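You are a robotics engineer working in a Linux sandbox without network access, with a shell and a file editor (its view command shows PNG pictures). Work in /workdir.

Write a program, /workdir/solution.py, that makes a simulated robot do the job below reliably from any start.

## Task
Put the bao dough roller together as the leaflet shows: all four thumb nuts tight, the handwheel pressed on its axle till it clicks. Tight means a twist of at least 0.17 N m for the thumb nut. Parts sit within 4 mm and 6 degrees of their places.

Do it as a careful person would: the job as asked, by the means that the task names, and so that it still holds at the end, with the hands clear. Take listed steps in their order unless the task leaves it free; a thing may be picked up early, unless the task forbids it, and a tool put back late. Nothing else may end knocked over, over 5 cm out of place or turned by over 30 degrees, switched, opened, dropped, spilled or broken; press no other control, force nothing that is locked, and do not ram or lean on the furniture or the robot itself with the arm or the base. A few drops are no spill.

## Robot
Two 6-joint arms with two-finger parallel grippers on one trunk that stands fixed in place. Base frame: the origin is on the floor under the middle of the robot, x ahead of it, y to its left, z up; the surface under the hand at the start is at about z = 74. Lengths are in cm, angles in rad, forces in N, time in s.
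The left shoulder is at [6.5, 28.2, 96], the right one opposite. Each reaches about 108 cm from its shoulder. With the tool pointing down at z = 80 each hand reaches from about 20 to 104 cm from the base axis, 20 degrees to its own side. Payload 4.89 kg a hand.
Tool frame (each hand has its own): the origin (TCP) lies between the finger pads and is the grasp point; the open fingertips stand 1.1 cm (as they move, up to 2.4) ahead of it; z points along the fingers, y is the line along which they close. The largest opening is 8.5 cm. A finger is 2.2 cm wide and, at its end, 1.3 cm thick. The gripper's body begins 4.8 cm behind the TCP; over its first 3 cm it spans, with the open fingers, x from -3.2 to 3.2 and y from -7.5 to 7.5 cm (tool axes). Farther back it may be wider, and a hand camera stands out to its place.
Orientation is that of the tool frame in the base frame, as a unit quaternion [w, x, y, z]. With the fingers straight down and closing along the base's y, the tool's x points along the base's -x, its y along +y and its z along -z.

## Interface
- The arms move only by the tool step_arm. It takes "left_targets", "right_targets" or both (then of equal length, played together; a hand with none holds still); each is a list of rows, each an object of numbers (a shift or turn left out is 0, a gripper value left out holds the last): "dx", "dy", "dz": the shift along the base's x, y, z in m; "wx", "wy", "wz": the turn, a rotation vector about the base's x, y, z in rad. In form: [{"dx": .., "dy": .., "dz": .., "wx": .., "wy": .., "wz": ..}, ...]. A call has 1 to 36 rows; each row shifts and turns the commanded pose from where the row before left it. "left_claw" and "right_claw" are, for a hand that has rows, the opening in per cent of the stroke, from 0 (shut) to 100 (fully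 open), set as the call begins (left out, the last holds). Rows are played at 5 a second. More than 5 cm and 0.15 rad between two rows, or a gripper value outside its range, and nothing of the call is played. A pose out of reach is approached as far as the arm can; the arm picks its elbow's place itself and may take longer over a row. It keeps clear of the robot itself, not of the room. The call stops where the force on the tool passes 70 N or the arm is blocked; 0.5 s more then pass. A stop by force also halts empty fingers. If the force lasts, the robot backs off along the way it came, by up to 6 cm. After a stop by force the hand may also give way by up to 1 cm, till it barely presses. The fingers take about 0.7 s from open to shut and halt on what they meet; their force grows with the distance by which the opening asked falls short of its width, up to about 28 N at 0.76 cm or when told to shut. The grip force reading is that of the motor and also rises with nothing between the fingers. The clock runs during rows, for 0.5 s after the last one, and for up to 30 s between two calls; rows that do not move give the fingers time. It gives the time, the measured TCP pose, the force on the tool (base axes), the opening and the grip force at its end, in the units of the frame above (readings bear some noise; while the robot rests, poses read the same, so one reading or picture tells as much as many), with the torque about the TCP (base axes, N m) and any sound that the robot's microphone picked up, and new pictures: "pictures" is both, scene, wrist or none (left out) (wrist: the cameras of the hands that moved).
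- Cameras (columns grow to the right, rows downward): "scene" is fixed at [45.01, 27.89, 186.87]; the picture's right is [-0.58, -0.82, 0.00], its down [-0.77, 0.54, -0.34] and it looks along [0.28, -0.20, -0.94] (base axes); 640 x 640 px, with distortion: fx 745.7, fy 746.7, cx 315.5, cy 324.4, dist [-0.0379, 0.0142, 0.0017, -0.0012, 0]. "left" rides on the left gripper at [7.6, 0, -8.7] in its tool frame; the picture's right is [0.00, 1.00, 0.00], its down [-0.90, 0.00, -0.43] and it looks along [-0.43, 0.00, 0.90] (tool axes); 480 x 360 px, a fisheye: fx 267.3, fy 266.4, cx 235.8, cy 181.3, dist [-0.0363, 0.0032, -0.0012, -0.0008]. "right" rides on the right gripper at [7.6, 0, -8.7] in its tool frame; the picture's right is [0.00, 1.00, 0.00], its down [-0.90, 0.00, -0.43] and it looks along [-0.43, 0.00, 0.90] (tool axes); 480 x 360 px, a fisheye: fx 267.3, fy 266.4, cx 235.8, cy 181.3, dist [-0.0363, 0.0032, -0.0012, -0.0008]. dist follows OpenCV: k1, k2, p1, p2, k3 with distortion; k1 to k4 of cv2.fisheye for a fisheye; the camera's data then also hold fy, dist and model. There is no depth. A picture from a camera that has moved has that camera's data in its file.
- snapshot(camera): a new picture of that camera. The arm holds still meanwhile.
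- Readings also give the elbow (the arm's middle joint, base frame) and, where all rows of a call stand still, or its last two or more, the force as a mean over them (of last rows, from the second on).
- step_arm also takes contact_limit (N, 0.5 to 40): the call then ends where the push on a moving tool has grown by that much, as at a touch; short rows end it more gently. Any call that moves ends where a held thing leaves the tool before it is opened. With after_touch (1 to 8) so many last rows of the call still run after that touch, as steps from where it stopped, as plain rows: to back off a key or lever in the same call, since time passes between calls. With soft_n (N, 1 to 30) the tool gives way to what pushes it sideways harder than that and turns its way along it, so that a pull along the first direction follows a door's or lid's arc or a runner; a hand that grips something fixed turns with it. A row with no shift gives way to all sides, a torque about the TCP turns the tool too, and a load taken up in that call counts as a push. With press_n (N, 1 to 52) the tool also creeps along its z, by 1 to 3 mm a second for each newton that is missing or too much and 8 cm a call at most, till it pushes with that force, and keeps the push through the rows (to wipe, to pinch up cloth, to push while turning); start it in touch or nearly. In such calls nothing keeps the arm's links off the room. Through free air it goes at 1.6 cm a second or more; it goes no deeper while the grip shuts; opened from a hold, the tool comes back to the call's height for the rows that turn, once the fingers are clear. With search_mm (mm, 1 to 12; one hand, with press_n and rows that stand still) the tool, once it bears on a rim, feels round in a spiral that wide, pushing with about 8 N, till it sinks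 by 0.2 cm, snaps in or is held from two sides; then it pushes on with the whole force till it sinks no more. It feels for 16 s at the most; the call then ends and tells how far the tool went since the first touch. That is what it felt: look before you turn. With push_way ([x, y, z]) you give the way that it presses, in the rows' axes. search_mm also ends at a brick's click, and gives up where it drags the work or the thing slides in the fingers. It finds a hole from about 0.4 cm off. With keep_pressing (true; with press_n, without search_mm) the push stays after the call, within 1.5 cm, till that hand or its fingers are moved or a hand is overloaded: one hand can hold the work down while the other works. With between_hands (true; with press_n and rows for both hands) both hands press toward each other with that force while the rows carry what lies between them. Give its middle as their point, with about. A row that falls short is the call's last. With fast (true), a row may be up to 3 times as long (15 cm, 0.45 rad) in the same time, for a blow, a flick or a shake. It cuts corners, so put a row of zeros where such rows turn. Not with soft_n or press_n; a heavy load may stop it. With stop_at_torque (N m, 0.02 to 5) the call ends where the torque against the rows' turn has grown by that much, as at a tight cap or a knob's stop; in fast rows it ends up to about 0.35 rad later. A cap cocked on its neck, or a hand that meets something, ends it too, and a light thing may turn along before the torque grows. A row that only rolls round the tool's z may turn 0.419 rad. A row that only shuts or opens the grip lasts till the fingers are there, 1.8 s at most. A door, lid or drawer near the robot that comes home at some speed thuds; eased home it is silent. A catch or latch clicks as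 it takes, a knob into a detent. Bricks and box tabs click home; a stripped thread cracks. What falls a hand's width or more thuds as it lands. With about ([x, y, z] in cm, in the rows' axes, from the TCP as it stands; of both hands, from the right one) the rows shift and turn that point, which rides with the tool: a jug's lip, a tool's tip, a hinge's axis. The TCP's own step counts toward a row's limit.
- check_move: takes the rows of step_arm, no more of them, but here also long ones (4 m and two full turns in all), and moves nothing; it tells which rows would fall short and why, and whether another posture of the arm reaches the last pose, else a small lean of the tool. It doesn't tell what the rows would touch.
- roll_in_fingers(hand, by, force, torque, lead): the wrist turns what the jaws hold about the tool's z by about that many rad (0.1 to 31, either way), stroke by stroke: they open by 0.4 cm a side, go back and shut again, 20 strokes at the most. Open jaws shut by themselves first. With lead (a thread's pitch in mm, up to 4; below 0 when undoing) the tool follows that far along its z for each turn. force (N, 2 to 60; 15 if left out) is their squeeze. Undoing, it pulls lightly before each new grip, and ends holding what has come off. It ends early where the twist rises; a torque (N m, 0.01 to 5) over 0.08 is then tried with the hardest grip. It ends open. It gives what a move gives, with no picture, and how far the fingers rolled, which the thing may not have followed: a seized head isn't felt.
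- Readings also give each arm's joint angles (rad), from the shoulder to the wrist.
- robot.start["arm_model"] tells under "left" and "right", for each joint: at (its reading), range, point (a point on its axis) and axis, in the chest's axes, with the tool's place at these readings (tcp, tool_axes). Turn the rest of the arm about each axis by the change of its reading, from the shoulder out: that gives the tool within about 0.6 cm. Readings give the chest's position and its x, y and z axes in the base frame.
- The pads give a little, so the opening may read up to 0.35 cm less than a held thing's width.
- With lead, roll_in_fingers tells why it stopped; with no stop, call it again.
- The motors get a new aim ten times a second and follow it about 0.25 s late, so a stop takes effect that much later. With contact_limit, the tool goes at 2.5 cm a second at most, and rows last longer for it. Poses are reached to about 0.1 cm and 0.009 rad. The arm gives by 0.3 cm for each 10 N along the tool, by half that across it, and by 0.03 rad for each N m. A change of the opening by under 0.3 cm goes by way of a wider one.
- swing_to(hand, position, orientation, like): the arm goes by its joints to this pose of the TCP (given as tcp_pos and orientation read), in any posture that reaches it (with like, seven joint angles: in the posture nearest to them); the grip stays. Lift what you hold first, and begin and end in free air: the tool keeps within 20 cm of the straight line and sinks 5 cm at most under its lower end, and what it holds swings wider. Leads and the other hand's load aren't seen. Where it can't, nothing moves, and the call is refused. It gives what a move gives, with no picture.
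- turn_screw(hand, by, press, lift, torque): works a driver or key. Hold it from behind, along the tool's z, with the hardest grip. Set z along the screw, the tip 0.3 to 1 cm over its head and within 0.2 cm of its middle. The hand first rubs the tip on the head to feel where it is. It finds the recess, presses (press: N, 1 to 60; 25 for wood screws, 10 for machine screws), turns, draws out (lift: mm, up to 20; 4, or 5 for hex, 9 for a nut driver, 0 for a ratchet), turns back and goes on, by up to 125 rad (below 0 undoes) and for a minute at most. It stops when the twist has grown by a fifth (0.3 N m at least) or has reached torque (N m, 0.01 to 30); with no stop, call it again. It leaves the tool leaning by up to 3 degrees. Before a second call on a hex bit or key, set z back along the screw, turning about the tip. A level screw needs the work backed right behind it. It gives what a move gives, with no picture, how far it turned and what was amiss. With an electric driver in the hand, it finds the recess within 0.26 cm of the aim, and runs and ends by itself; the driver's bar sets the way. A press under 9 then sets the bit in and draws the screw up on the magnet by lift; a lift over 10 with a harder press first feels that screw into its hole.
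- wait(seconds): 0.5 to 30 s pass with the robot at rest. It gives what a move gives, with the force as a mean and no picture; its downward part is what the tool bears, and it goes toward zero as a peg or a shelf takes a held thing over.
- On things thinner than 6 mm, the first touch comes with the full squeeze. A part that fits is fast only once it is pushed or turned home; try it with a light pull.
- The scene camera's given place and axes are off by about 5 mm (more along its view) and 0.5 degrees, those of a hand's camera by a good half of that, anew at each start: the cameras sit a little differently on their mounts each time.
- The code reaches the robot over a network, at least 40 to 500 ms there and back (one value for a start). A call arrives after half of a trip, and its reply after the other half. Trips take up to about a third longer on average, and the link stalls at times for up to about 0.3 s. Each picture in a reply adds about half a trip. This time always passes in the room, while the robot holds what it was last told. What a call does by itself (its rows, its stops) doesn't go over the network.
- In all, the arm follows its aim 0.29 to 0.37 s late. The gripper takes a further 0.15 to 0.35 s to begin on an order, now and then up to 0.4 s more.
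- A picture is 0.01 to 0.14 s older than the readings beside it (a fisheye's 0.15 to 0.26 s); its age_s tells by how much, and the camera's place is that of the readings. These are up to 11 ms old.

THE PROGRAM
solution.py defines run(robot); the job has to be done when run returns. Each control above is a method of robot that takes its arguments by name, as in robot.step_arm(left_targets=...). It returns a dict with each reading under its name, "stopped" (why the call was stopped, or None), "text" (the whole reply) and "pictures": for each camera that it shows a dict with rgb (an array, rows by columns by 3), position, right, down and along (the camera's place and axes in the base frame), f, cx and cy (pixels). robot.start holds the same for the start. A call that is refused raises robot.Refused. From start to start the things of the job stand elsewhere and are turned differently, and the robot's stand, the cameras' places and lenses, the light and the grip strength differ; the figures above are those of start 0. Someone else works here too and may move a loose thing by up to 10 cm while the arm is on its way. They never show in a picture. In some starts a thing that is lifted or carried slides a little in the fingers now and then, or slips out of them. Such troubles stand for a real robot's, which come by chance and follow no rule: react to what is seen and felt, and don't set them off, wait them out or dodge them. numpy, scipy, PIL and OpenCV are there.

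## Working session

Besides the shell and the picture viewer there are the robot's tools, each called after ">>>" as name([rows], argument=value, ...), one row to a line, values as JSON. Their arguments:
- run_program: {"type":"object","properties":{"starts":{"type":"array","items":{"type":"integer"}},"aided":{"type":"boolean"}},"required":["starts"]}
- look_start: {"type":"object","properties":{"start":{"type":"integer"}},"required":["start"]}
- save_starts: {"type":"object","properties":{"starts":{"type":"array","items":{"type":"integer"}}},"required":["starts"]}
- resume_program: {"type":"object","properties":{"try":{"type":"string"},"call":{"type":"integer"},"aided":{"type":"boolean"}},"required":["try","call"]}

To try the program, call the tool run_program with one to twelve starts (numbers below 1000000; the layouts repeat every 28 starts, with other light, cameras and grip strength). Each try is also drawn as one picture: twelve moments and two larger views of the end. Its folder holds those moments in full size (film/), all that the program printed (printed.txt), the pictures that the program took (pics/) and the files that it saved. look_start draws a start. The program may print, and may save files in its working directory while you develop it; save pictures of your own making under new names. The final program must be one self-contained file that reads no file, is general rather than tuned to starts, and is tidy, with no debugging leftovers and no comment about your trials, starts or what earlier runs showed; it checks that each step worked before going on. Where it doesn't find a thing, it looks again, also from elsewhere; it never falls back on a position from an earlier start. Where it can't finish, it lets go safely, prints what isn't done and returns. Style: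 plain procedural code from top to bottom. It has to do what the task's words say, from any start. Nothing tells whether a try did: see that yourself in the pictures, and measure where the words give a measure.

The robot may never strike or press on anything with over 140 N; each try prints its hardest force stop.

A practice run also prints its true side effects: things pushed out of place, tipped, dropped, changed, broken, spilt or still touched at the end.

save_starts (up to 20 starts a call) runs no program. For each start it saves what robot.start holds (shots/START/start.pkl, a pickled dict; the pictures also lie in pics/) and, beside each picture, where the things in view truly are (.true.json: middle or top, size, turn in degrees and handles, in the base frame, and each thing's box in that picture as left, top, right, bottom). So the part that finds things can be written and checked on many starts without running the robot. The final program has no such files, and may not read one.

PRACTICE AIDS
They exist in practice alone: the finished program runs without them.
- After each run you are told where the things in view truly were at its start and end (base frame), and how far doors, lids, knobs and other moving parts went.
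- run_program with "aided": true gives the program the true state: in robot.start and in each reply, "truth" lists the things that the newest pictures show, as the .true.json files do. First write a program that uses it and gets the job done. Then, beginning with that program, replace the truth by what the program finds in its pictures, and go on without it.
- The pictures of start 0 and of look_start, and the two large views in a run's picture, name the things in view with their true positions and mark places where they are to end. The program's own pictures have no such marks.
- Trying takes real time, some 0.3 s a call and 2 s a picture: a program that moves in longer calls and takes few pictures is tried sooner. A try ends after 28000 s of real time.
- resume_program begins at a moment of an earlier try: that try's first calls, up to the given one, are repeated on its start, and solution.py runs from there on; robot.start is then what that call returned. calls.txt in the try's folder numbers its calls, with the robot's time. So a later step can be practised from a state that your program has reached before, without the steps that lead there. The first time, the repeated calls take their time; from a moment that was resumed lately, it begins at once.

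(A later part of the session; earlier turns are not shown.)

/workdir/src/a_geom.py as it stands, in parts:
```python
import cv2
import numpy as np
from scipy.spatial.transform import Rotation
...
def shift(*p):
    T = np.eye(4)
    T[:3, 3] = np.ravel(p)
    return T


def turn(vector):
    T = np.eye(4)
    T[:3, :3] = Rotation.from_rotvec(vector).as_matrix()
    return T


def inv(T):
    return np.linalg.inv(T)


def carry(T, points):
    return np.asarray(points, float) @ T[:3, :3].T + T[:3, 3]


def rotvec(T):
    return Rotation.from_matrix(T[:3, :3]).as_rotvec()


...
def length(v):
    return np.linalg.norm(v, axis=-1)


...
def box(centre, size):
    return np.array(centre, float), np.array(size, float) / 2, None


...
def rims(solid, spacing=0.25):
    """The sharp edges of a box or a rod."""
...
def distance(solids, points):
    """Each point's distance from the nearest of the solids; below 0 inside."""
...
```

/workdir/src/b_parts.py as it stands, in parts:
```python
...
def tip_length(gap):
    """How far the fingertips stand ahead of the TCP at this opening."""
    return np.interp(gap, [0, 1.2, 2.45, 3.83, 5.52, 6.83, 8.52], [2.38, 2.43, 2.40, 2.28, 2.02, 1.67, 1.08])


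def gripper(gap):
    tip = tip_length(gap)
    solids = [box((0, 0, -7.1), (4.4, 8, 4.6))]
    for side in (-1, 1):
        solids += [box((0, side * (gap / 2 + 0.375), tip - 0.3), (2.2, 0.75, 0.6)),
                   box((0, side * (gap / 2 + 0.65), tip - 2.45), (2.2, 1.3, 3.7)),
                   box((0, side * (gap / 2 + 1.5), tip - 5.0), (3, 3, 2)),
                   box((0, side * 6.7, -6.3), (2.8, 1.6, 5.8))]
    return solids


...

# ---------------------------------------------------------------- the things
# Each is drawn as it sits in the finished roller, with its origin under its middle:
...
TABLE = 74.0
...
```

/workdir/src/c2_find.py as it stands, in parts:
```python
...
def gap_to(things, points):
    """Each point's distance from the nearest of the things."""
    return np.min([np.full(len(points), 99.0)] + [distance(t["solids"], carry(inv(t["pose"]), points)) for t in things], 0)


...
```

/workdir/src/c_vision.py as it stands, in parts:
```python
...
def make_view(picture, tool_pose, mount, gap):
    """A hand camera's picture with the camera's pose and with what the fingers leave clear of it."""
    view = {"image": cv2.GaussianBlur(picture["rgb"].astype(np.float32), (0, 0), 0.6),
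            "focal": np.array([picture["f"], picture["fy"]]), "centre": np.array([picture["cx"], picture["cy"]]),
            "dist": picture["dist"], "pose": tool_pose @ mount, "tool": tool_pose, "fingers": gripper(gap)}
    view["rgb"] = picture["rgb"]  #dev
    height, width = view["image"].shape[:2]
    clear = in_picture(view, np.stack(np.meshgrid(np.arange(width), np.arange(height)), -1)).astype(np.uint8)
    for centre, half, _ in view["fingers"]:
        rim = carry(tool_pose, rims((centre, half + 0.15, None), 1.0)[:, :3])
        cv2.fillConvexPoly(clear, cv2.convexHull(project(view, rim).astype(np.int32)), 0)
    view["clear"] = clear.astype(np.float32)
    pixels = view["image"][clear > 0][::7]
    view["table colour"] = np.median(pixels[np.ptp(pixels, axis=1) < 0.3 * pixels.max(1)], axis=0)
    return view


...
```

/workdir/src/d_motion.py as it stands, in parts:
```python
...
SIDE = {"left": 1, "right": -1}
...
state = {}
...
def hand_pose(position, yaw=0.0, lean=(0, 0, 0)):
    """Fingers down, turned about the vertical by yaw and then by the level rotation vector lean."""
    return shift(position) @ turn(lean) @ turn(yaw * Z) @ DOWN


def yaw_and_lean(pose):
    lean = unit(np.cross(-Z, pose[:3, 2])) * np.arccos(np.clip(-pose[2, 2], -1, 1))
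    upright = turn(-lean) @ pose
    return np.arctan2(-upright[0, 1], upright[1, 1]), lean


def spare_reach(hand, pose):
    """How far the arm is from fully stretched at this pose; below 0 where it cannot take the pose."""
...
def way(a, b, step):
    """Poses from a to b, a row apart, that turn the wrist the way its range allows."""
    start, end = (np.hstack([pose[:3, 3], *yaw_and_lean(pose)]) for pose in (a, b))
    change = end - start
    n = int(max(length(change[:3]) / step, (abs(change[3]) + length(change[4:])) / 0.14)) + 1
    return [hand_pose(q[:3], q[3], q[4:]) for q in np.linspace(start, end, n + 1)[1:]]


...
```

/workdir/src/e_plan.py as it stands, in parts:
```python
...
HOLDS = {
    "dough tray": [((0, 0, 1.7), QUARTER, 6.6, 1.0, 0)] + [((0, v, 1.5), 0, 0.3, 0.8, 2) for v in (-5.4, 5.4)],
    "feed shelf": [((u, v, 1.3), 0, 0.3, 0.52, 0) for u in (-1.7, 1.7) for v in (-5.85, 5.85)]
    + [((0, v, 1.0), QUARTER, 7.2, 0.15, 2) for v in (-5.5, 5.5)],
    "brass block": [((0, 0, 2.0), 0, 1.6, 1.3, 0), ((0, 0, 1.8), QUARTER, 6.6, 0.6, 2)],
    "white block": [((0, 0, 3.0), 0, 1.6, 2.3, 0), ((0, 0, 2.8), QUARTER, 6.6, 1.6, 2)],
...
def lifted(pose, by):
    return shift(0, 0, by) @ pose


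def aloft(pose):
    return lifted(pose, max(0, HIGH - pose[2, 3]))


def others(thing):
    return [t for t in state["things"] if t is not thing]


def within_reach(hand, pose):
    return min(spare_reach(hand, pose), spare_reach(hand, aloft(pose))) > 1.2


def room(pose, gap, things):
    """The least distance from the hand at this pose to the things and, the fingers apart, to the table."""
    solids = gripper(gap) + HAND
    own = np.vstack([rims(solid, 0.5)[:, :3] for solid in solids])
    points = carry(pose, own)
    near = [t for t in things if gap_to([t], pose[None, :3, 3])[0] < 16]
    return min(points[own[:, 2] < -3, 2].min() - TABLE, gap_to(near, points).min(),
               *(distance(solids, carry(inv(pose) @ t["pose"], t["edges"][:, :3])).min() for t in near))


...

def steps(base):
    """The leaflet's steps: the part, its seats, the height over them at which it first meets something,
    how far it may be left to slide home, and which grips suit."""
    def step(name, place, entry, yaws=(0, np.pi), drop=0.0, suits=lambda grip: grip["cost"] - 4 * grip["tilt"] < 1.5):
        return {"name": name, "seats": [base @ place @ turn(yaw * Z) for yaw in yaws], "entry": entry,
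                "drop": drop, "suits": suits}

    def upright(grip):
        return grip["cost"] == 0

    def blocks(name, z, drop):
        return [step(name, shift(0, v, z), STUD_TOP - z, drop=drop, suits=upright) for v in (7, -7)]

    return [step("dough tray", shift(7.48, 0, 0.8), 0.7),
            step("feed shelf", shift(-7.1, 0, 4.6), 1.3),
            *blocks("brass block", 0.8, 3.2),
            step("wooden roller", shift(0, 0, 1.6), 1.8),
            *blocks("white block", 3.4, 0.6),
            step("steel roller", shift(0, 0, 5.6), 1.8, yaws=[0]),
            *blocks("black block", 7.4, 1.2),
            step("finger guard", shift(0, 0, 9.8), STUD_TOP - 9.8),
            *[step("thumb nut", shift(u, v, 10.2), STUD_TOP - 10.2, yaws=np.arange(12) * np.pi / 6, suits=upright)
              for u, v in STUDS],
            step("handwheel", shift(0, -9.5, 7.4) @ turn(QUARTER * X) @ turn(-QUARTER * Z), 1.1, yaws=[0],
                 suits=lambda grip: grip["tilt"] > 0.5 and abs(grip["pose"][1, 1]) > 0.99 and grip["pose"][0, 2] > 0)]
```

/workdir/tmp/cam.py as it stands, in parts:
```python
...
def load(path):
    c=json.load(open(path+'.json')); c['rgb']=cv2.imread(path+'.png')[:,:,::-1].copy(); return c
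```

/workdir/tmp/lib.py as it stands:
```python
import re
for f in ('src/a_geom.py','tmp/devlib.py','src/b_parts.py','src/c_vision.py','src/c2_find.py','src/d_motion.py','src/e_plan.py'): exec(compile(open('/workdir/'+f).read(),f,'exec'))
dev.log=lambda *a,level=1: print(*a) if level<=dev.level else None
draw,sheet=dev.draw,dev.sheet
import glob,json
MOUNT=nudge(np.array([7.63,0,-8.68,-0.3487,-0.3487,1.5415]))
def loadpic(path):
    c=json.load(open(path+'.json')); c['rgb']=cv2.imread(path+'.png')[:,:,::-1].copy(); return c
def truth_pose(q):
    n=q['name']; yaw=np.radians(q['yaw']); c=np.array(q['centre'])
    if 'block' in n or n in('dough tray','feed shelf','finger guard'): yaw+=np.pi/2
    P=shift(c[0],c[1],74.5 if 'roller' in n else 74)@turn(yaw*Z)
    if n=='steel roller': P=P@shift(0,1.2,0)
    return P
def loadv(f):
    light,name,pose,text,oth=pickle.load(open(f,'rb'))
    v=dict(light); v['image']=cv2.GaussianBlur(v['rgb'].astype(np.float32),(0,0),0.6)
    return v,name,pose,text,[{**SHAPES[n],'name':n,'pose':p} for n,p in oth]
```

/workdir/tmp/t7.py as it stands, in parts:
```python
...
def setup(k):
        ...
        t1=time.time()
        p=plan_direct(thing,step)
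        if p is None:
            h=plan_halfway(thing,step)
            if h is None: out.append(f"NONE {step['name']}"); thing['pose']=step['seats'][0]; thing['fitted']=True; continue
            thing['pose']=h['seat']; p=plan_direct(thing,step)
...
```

```bash
cd /workdir
python3 - <<'E'
import pickle,numpy as np
L=pickle.load(open('tmp/layouts.pkl','rb'))
from collections import defaultdict
D=defaultdict(list)
for k,(bx,by,T) in L.items():
    for q in T: D[q['name']].append(q['centre'][:2])
for n,v in D.items(): v=np.array(v); print(n,len(v),v.min(0),v.max(0))
E
grep -E "STEP|plan|in hand|gap" runs/021_start7/log.txt | cut -c1-160 | head; ls runs/021_start7/film
```

```text
brass block 56 [ 58.1 -21.4] [95.5 44.2]
white block 56 [57.5 -3.5] [96.8 46. ]
black block 56 [58.9 -5.6] [99.  50.5]
wooden roller 28 [ 60.1 -36.2] [ 70.  -10.8]
steel roller 28 [ 66.5 -38.8] [ 76.4 -12.6]
finger guard 28 [ 75.1 -38.8] [107. -15.]
feed shelf 28 [76.9 15.5] [99.6 45.9]
dough tray 28 [ 81.2 -10.2] [102.1  34.6]
thumb nut 112 [ 58.2 -38.9] [105.2  34.6]
handwheel 28 [ 79.4 -50.7] [105.3   1.4]
[  317.5 c138] STEP white block [62.668  1.983 74.   ]
[  317.5 c138]   plan direct left tilt 0 width 1.6 gap 3.4 drop 0.0 seat [79.502  9.025 77.4  ]
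00_119s.png
01_134s.png
02_143s.png
03_160s.png
04_179s.png
05_190s.png
06_216s.png
07_227s.png
08_253s.png
09_284s.png
10_299s.png
11_327s.png
```

```bash
cd /workdir; python3 - <<'E'
s=open('src/b_parts.py').read()
a=s.index('def gripper(gap)'); b=s.index('# ---------------------------------------------------------------- the things')
s=s[:a]+'''def fingers(gap):
    tip = tip_length(gap)
    return [solid for side in (-1, 1) for solid in (box((0, side * (gap / 2 + 0.375), tip - 0.3), (2.2, 0.75, 0.6)),
                                                    box((0, side * (gap / 2 + 0.65), tip - 2.45), (2.2, 1.3, 3.7)),
                                                    box((0, side * (gap / 2 + 1.5), tip - 5.0), (3, 3, 2)))]


def blinds(gap):
    """What of the gripper stands in its own camera's view."""
    return fingers(gap) + [box((0, 0, -7.1), (4.4, 8, 4.6))] + [box((0, y, -6.3), (2.8, 1.6, 5.8)) for y in (-6.7, 6.7)]


@cache
def hand_shape(gap):
    """The fingers with their links, the gripper's body, the camera with its bracket, and the wrist."""
    end = np.interp(gap, [1, 3.4, 7.3], [0.4, 1.0, 2.7])
    solids = fingers(gap) + [box((0, side * (gap / 2 + 2.95), -end - 3), (1.8, 1.6, 6)) for side in (-1, 1)]
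    solids += [box((0, 0, -6.4), (6.4, 10, 3.2)), box((8.05, 0, -9.95), (3.5, 3.6, 3.3)),
               box((0.5, 0, -10.3), (12, 3.6, 4)), box((0, 0, -17), (7.6, 7.6, 18))]
    return solids, np.vstack([rims(solid, 0.5)[:, :3] for solid in solids])


'''+s[b:]
open('src/b_parts.py','w').write(s)
s=open('src/a_geom.py').read()
s=s.replace("import cv2\n","from functools import cache\n\nimport cv2\n")
open('src/a_geom.py','w').write(s)
s=open('src/c_vision.py').read()
s=s.replace('"fingers": gripper(gap)','"fingers": blinds(gap)')
open('src/c_vision.py','w').write(s)

s=open('src/e_plan.py').read()
a=s.index('def room('); b=s.index('def steps(')
s=s[:a]+'''def room(pose, gap, things, heights=(0,)):
    """The least distance from the hand, at these heights over the pose, to the things and, fingers apart, the table."""
    solids, own = hand_shape(gap)
    least = carry(pose, own[own[:, 2] < -3])[:, 2].min() - TABLE
    near = [t for t in things if gap_to([t], pose[None, :3, 3])[0] < 16]
    for height in heights:
        at = lifted(pose, height)
        least = min(least, gap_to(near, carry(at, own)).min(),
                    *(distance(solids, carry(inv(at) @ t["pose"], t["edges"][:, :3])).min() for t in near))
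        if least < 0:
            break
    return least


@cache
def grips(name):
    """All ways to hold a part: the tool's pose in the part's frame, the width and a cost."""
    found = []
    for point, yaw, width, floor, cost in HOLDS[name]:
        for tilt in np.radians([0, -8, 8, -15, 15, -22, 22, -30, 30, -38, 38]):
            depth = (point[2] - floor - 1.1 * abs(np.sin(tilt))) / np.cos(tilt)
            for flip in (0, np.pi):
                pose = hand_pose(point, yaw + flip) @ turn(tilt * Y) @ shift(0, 0, depth - tip_length(width))
                found.append({"pose": pose, "width": width, "tilt": abs(tilt), "cost": cost + 4 * abs(tilt)})
    return found


def awkward(hand, pose):
    """A cost for a wrist turned far round, for reaching across and for a stretched arm."""
    return (0.1 * yaw_and_lean(pose)[0] ** 2 - 0.01 * SIDE[hand] * pose[1, 3]
            + 0.1 * max(0, 4 - spare_reach(hand, aloft(pose))))


def opening(pose, width, things):
    """The widest of some openings that leaves the fingers room to come down to this pose, or None."""
    for spare, need in ((1.8, 0.5), (1.2, 0.4), (0.7, 0.3)):
        gap = min(width + spare, 8.5)
        if room(pose, gap, things, (0, 1.5, 3, 4.5, 6)) > need:
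            return gap
    return None


def ways_to_take(name, pose, suits):
    """(cost, hand, grip) for all suitable grips that a hand can reach on the part at this pose, the best first."""
    ways = [(grip["cost"] + awkward(hand, pose @ grip["pose"]), hand, grip)
            for grip in filter(suits, grips(name)) for hand in SIDE if within_reach(hand, pose @ grip["pose"])]
    return sorted(ways, key=lambda way: way[0])


def release_height(thing, seat, grip, most):
    """How far over its seat the thing must be let go so that the hand keeps clear, or None if over most."""
    for height in np.arange(0, most + 0.01, 0.2):
        if room(lifted(seat @ grip["pose"], height), min(grip["width"] + 0.5, 8.5), others(thing)) > 0.12:
            return height
    return None


def plan_direct(thing, pose, step):
    """A hand and a grip that take the thing from this pose to its seat, or None."""
    ways = [(cost + awkward(hand, seat @ grip["pose"]), hand, grip, seat)
            for cost, hand, grip in ways_to_take(thing["name"], pose, step["suits"])
            for seat in step["seats"] if within_reach(hand, seat @ grip["pose"])]
    for cost, hand, grip, seat in sorted(ways, key=lambda way: way[0])[:40]:
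        gap = opening(pose @ grip["pose"], grip["width"], others(thing))
        height = None if gap is None else release_height(thing, seat, grip, step["drop"])
        if height is not None:
            return {"hand": hand, "grip": grip, "gap": gap, "seat": seat, "drop": height, "entry": step["entry"]}
    return None


def plan_halfway(thing, step):
    """A hand and a grip that take the thing to a free spot from which it can go straight to its seat, or None."""
    base, rest = state["base"]["left"], others(thing)
    takes = []
    for _, hand, grip in ways_to_take(thing["name"], thing["pose"], None):
        if sum(take[0] == hand for take in takes) < 3:
            gap = opening(thing["pose"] @ grip["pose"], grip["width"], rest)
            takes += [(hand, grip, gap)] * (gap is not None)
    places = carry(base, [(u, v, 0) for u in range(-14, 13, 2) for v in range(-34, 35, 2)])
    places = places[gap_to(rest, places + 0.5 * Z) > 4]
    for place in sorted(places, key=lambda p: length(p - base[:3, 3]) + 0.3 * length(p - thing["pose"][:3, 3])):
        for spot in (shift(place) @ turn(k * np.pi / 4 * Z) for k in range(8)):
            able = [take for take in takes if within_reach(take[0], spot @ take[1]["pose"])]
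            if able and gap_to(rest, carry(spot, thing["edges"][::3, :3])).min() > 2.5 and plan_direct(thing, spot, step):
                for hand, grip, gap in able:
                    if room(spot @ grip["pose"], gap, rest, (0, 2, 4, 6)) > 0.9:
                        return {"hand": hand, "grip": grip, "gap": gap, "seat": spot}
    return None


'''+s[b:]
open('src/e_plan.py','w').write(s)
s=open('tmp/t7.py').read()
s=s.replace("p=plan_direct(thing,step)","p=plan_direct(thing,thing['pose'],step)")
open('tmp/t7.py','w').write(s)
E
(OMP_NUM_THREADS=1 timeout 570 python3 tmp/t7.py $(seq 0 2 27) > tmp/p0.txt 2>&1 &) ; OMP_NUM_THREADS=1 timeout 570 python3 tmp/t7.py $(seq 1 2 27) > tmp/p1.txt 2>&1; sleep 20; sort -n tmp/p0.txt tmp/p1.txt
```

```text
0 29s NONE dough tray thumb(l8>l 13s) thumb(r8>r 2s) thumb(r15>r 5s) handwheel(r8>r 1s)
1 16s brass(l8>l 4s) black(l8>l 2s) thumb(r8>l 6s) handwheel(r30>r 1s)
2 7s thumb(l15>l 3s) thumb(r15>r 1s) handwheel(r15>r 1s)
3 10s dough(r22>r 4s) brass(l0>r 1s) black(l0>r 1s) thumb(r15>r 2s) handwheel(r15>r 1s)
4 84s white(l8>l 4s) thumb(r22>l 26s) thumb(l22>l 52s)
5 11s dough(l30>l 3s) thumb(r15>r 2s) thumb(r30>r 4s)
6 8s dough(l15>r 2s) brass(l15>l 1s) thumb(r8>r 2s)
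7 15s black(l30>l 2s) thumb(r15>l 11s)
8 20s brass(l15>l 1s) thumb(r15>l 12s) handwheel(r0>r 1s)
9 9s thumb(l30>l 2s) thumb(r30>r 3s) thumb(r8>r 3s)
10 12s brass(r15>r 2s) thumb(r8>r 7s)
11 13s white(l8>l 1s) black(l8>l 4s) thumb(r15>r 3s) thumb(r30>r 2s) handwheel(r0>r 1s)
12 19s dough(l15>l 2s) brass(l8>l 1s) black(l8>l 1s) thumb(l15>l 12s)
13 11s NONE white block thumb(r30>r 1s)
14 14s white(l22>l 3s) black(l8>l 2s) thumb(l22>l 2s) thumb(r8>r 4s)
15 11s dough(l15>l 2s) brass(l0>l 3s) thumb(r22>l 4s)
16 16s dough(l30>l 4s) thumb(r30>l 2s) thumb(l15>l 3s) handwheel(r0>r 3s)
17 23s white(l15>l 2s) NONE thumb nut thumb(r22>l 3s) thumb(r8>r 3s)
18 15s dough(l22>l 3s) thumb(r22>l 7s) thumb(r8>r 3s)
19 73s brass(l22>l 3s) thumb(r8>l 42s) thumb(r8>r 25s) handwheel(r30>r 1s)
20 19s dough(l15>l 3s) thumb(l8>l 5s) thumb(r8>r 7s) handwheel(r8>r 2s)
21 57s thumb(l8>l 5s) thumb(r15>l 4s) thumb(r15>r 6s) thumb(r8>r 40s)
22 15s thumb(l22>l 2s) thumb(r15>r 4s) handwheel(r22>r 7s)
23 20s dough(l22>r 2s) brass(r8>r 3s) white(r8>r 1s) black(l0>r 3s) thumb(r8>r 5s) thumb(r8>r 3s)
24 27s dough(l30>l 2s) thumb(l15>l 3s) thumb(r8>l 14s) thumb(r22>r 4s) handwheel(r15>r 2s)
25 31s dough(l15>l 3s) brass(r15>r 1s) thumb(r30>r 24s)
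26 58s dough(l38>l 2s) brass(l0>r 2s) white(l0>r 1s) black(l22>r 1s) thumb(r22>r 17s) thumb(r30>r 29s) thumb(r22>r 2s) handwheel(r8>r 2s)
27 49s white(l15>l 1s) white(l15>l 1s) thumb(l8>l 3s) thumb(r30>l 6s) thumb(r8>l 34s) handwheel(r22>r 2s)
```

```bash
cd /workdir; python3 - <<'E'
s=open('src/e_plan.py').read()
a=s.index('def ways_to_take('); b=s.index('def steps(')
s=s[:a]+'''def release_height(thing, seat, grip, most):
    """How far over its seat the thing must be let go so that the hand keeps clear, or None if over most."""
    for height in np.arange(0, most + 0.01, 0.2):
        if room(lifted(seat @ grip["pose"], height), min(grip["width"] + 0.5, 8.5), others(thing)) > 0.12:
            return height
    return None


def endings(thing, step):
    """The hands and grips that can put the thing into its seat, each with its handiest seat."""
    found = []
    for hand in SIDE:
        for grip in filter(step["suits"], grips(thing["name"])):
            seats = [seat for seat in step["seats"] if within_reach(hand, seat @ grip["pose"])]
            for seat in sorted(seats, key=lambda seat: awkward(hand, seat @ grip["pose"])):
                drop = release_height(thing, seat, grip, step["drop"])
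                if drop is not None:
                    found.append({"hand": hand, "grip": grip, "seat": seat, "drop": drop, "entry": step["entry"],
                                  "cost": grip["cost"] + awkward(hand, seat @ grip["pose"])})
                    break
    return found


def takes(pose, plans, things):
    """Those of the plans that can take up a part at this pose, the best first, with the fingers' opening."""
    plans = [plan for plan in plans if within_reach(plan["hand"], pose @ plan["grip"]["pose"])]
    for plan in sorted(plans, key=lambda plan: plan["cost"] + awkward(plan["hand"], pose @ plan["grip"]["pose"])):
        gap = opening(pose @ plan["grip"]["pose"], plan["grip"]["width"], things)
        if gap is not None:
            yield {**plan, "gap": gap}


def plan_halfway(thing, finishes):
    """A plan that takes the thing to a free spot from which one of the finishes can take it on, or None."""
    base, rest = state["base"]["left"], others(thing)
    starts = []
    for hand in SIDE:
        plans = [{"hand": hand, "grip": grip, "cost": grip["cost"]} for grip in grips(thing["name"])]
        starts += islice(takes(thing["pose"], plans, rest), 4)
    starts.sort(key=lambda plan: plan["cost"])
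    places = carry(base, [(u, v, 0) for u in range(-14, 13, 2) for v in range(-34, 35, 2)])
    places = places[gap_to(rest, places + 0.5 * Z) > 4]
    for place in sorted(places, key=lambda p: length(p - base[:3, 3]) + 0.3 * length(p - thing["pose"][:3, 3])):
        for spot in (shift(place) @ turn(k * np.pi / 4 * Z) for k in range(8)):
            able = [plan for plan in starts if within_reach(plan["hand"], spot @ plan["grip"]["pose"])]
            if (able and gap_to(rest, carry(spot, thing["edges"][::3, :3])).min() > 2.5
                    and next(takes(spot, finishes, rest), None)):
                for plan in able:
                    if room(spot @ plan["grip"]["pose"], plan["gap"], rest, (0, 2, 4, 6)) > 0.9:
                        return {**plan, "seat": spot}
    return None


'''+s[b:]
open('src/e_plan.py','w').write(s)
s=open('src/a_geom.py').read()
s=s.replace("from functools import cache\n","from functools import cache\nfrom itertools import islice\n")
open('src/a_geom.py','w').write(s)
s=open('tmp/t7.py').read()
s=s.replace("        p=plan_direct(thing,thing['pose'],step)\n        if p is None","        F=endings(thing,step); p=next(takes(thing['pose'],F,others(thing)),None)\n        if p is None").replace("plan_halfway(thing,step)","plan_halfway(thing,F)").replace("p=plan_direct(thing,thing['pose'],step)","p=next(takes(thing['pose'],F,others(thing)),None)")
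s=s.replace('''out.append(f"NONE {step['name']}")''','''out.append(f"NONE {step['name']} {thing['pose'][:2,3]} {rotvec(thing['pose'])[2]:.2f} base {base[:2,3]} F{len(F)}")''')
open('tmp/t7.py','w').write(s)
E
(OMP_NUM_THREADS=1 timeout 570 python3 tmp/t7.py $(seq 0 2 27) > tmp/p0.txt 2>&1 &) ; OMP_NUM_THREADS=1 timeout 570 python3 tmp/t7.py $(seq 1 2 27) > tmp/p1.txt 2>&1; sleep 10; sort -n tmp/p0.txt tmp/p1.txt
```

```text
0 40s NONE dough tray [93.7  5.2] 0.14 base [74.5    1.783] F28 thumb(l8>l 13s) thumb(r8>r 3s) thumb(r15>r 6s) handwheel(r8>r 1s)
1 26s brass(l8>l 3s) black(l8>l 3s) thumb(r8>l 6s) handwheel(r30>r 2s)
2 23s thumb(l15>l 4s) thumb(r15>r 3s) handwheel(r15>r 1s)
3 20s dough(r22>r 3s) brass(l0>r 1s) black(l0>r 1s) thumb(r15>r 2s) handwheel(r15>r 1s)
4 32s white(l8>l 3s) thumb(r22>l 10s) thumb(l22>l 6s)
5 25s dough(l30>l 4s) thumb(r15>r 3s) thumb(r30>r 4s)
6 22s dough(l15>r 3s) brass(l15>l 2s) thumb(r8>r 3s)
7 28s black(l30>l 3s) thumb(r15>l 11s)
8 35s brass(l15>l 2s) thumb(l15>l 13s) handwheel(r0>r 2s)
9 23s thumb(l30>l 3s) thumb(r30>r 4s) thumb(r8>r 3s)
10 27s brass(r15>r 3s) thumb(r8>r 7s)
11 31s white(l8>l 1s) black(l8>l 5s) thumb(r15>r 5s) thumb(r30>r 6s) handwheel(r0>r 2s)
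12 36s dough(l15>l 4s) brass(l8>l 2s) black(l8>l 2s) thumb(l15>l 12s)
13 29s NONE white block [61.6 -3.5] 1.83 base [74.5   -1.463] F4 thumb(r30>r 3s)
14 26s white(l22>l 2s) black(l8>l 2s) thumb(l22>l 2s) thumb(r8>r 4s)
15 29s dough(l15>l 3s) brass(l0>l 6s) thumb(r22>l 5s)
16 26s dough(l30>l 4s) thumb(r30>l 3s) thumb(l15>l 3s) handwheel(r0>r 3s)
17 40s white(l15>l 3s) NONE thumb nut [78.  14.7] 0.96 base [74.5    5.559] F24 thumb(r30>l 3s) thumb(r8>r 3s)
18 20s dough(l22>l 3s) thumb(r22>l 5s) thumb(r8>r 2s)
19 33s brass(l22>l 4s) thumb(r8>l 12s) thumb(r8>r 4s) handwheel(r30>r 1s)
20 17s dough(l15>l 2s) thumb(l8>l 1s) thumb(r8>r 4s) handwheel(r8>r 1s)
21 26s thumb(l8>l 4s) thumb(r15>l 3s) thumb(r15>r 3s) thumb(r8>r 8s)
22 22s thumb(l22>l 2s) thumb(r15>r 3s) handwheel(r22>r 5s)
23 22s dough(l22>r 2s) brass(r8>r 2s) white(r8>r 1s) black(l0>r 2s) thumb(r8>r 4s) thumb(r8>r 2s)
24 30s dough(l30>l 2s) thumb(l15>l 3s) thumb(r8>l 10s) thumb(r22>r 3s) handwheel(r15>r 1s)
25 39s dough(l15>l 4s) brass(r15>r 2s) thumb(r30>r 20s)
26 47s dough(l38>l 2s) brass(l0>r 1s) white(l0>r 1s) black(l22>r 1s) thumb(r22>r 14s) thumb(r30>r 12s) thumb(r22>r 3s) handwheel(r8>r 1s)
27 29s white(l15>l 1s) white(l15>l 1s) thumb(l8>l 3s) thumb(r30>l 5s) thumb(r8>l 8s) handwheel(r22>r 2s)
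```

```bash
cd /workdir; cat > tmp/t9.py <<'E'
import sys; sys.path.insert(0,'tmp')
from t7 import *
base,things=setup(0)
thing=[t for t in things if t['name']=='dough tray'][0]
for t in things: print(t['name'],t['pose'][:2,3],end='; ')
rest=others(thing)
for hand in SIDE:
    for g in grips('dough tray'):
        P=thing['pose']@g['pose']
        if within_reach(hand,P):
            gap=min(g['width']+.7,8.5)
            print(hand,g['width'],round(np.degrees(g['tilt'])),P[:3,3],P[:3,0],[(t['name'],round(room(P,gap,[t],(0,1.5,3,4.5,6)),2)) for t in rest if room(P,gap,[t],(0,1.5,3,4.5,6))<0.5])
E
python3 tmp/t9.py
```

```text
base [74.5    1.783]; leaflet [103.      1.783]; brass block [65.8 44.2]; brass block [77.6 19.2]; white block [65.4 20.6]; white block [82.6 29.7]; black block [66.9 27.2]; black block [70.  35.2]; wooden roller [ 67.2 -30.1]; steel roller [ 73.409 -27.865]; finger guard [ 84.4 -25.5]; feed shelf [94.3 27.4]; dough tray [93.7  5.2]; thumb nut [73.9 13.9]; thumb nut [89.5 -8.2]; thumb nut [ 64.4 -12.3]; thumb nut [94.3 -9.8]; handwheel [ 96.3 -36.5]; rest [ 70.32  -29.026]; left 6.6 30 [93.592  5.972 77.049] [-0.121  0.858 -0.5  ] []
left 6.6 30 [93.592  5.972 77.049] [ 0.121 -0.858  0.5  ] []
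left 6.6 38 [93.554  6.238 77.042] [-0.11   0.78  -0.616] []
left 6.6 38 [93.554  6.238 77.042] [ 0.11  -0.78   0.616] []
left 0.3 30 [93.353 -0.302 77.422] [-0.858 -0.121 -0.5  ] []
left 0.3 38 [93.011 -0.35  77.363] [-0.78  -0.11  -0.616] []
left 0.3 15 [92.445 10.477 77.396] [-0.957 -0.134 -0.259] []
left 0.3 22 [92.176 10.439 77.43 ] [-0.918 -0.129 -0.375] []
left 0.3 30 [91.85  10.393 77.422] [-0.858 -0.121 -0.5  ] [('base', np.float64(0.36))]
left 0.3 38 [91.507 10.345 77.363] [-0.78  -0.11  -0.616] [('base', np.float64(-0.2))]
right 0.3 22 [93.679 -0.256 77.43 ] [-0.918 -0.129 -0.375] []
right 0.3 30 [93.353 -0.302 77.422] [-0.858 -0.121 -0.5  ] []
right 0.3 38 [93.011 -0.35  77.363] [-0.78  -0.11  -0.616] []
right 0.3 38 [91.507 10.345 77.363] [-0.78  -0.11  -0.616] [('base', np.float64(-0.2))]
```

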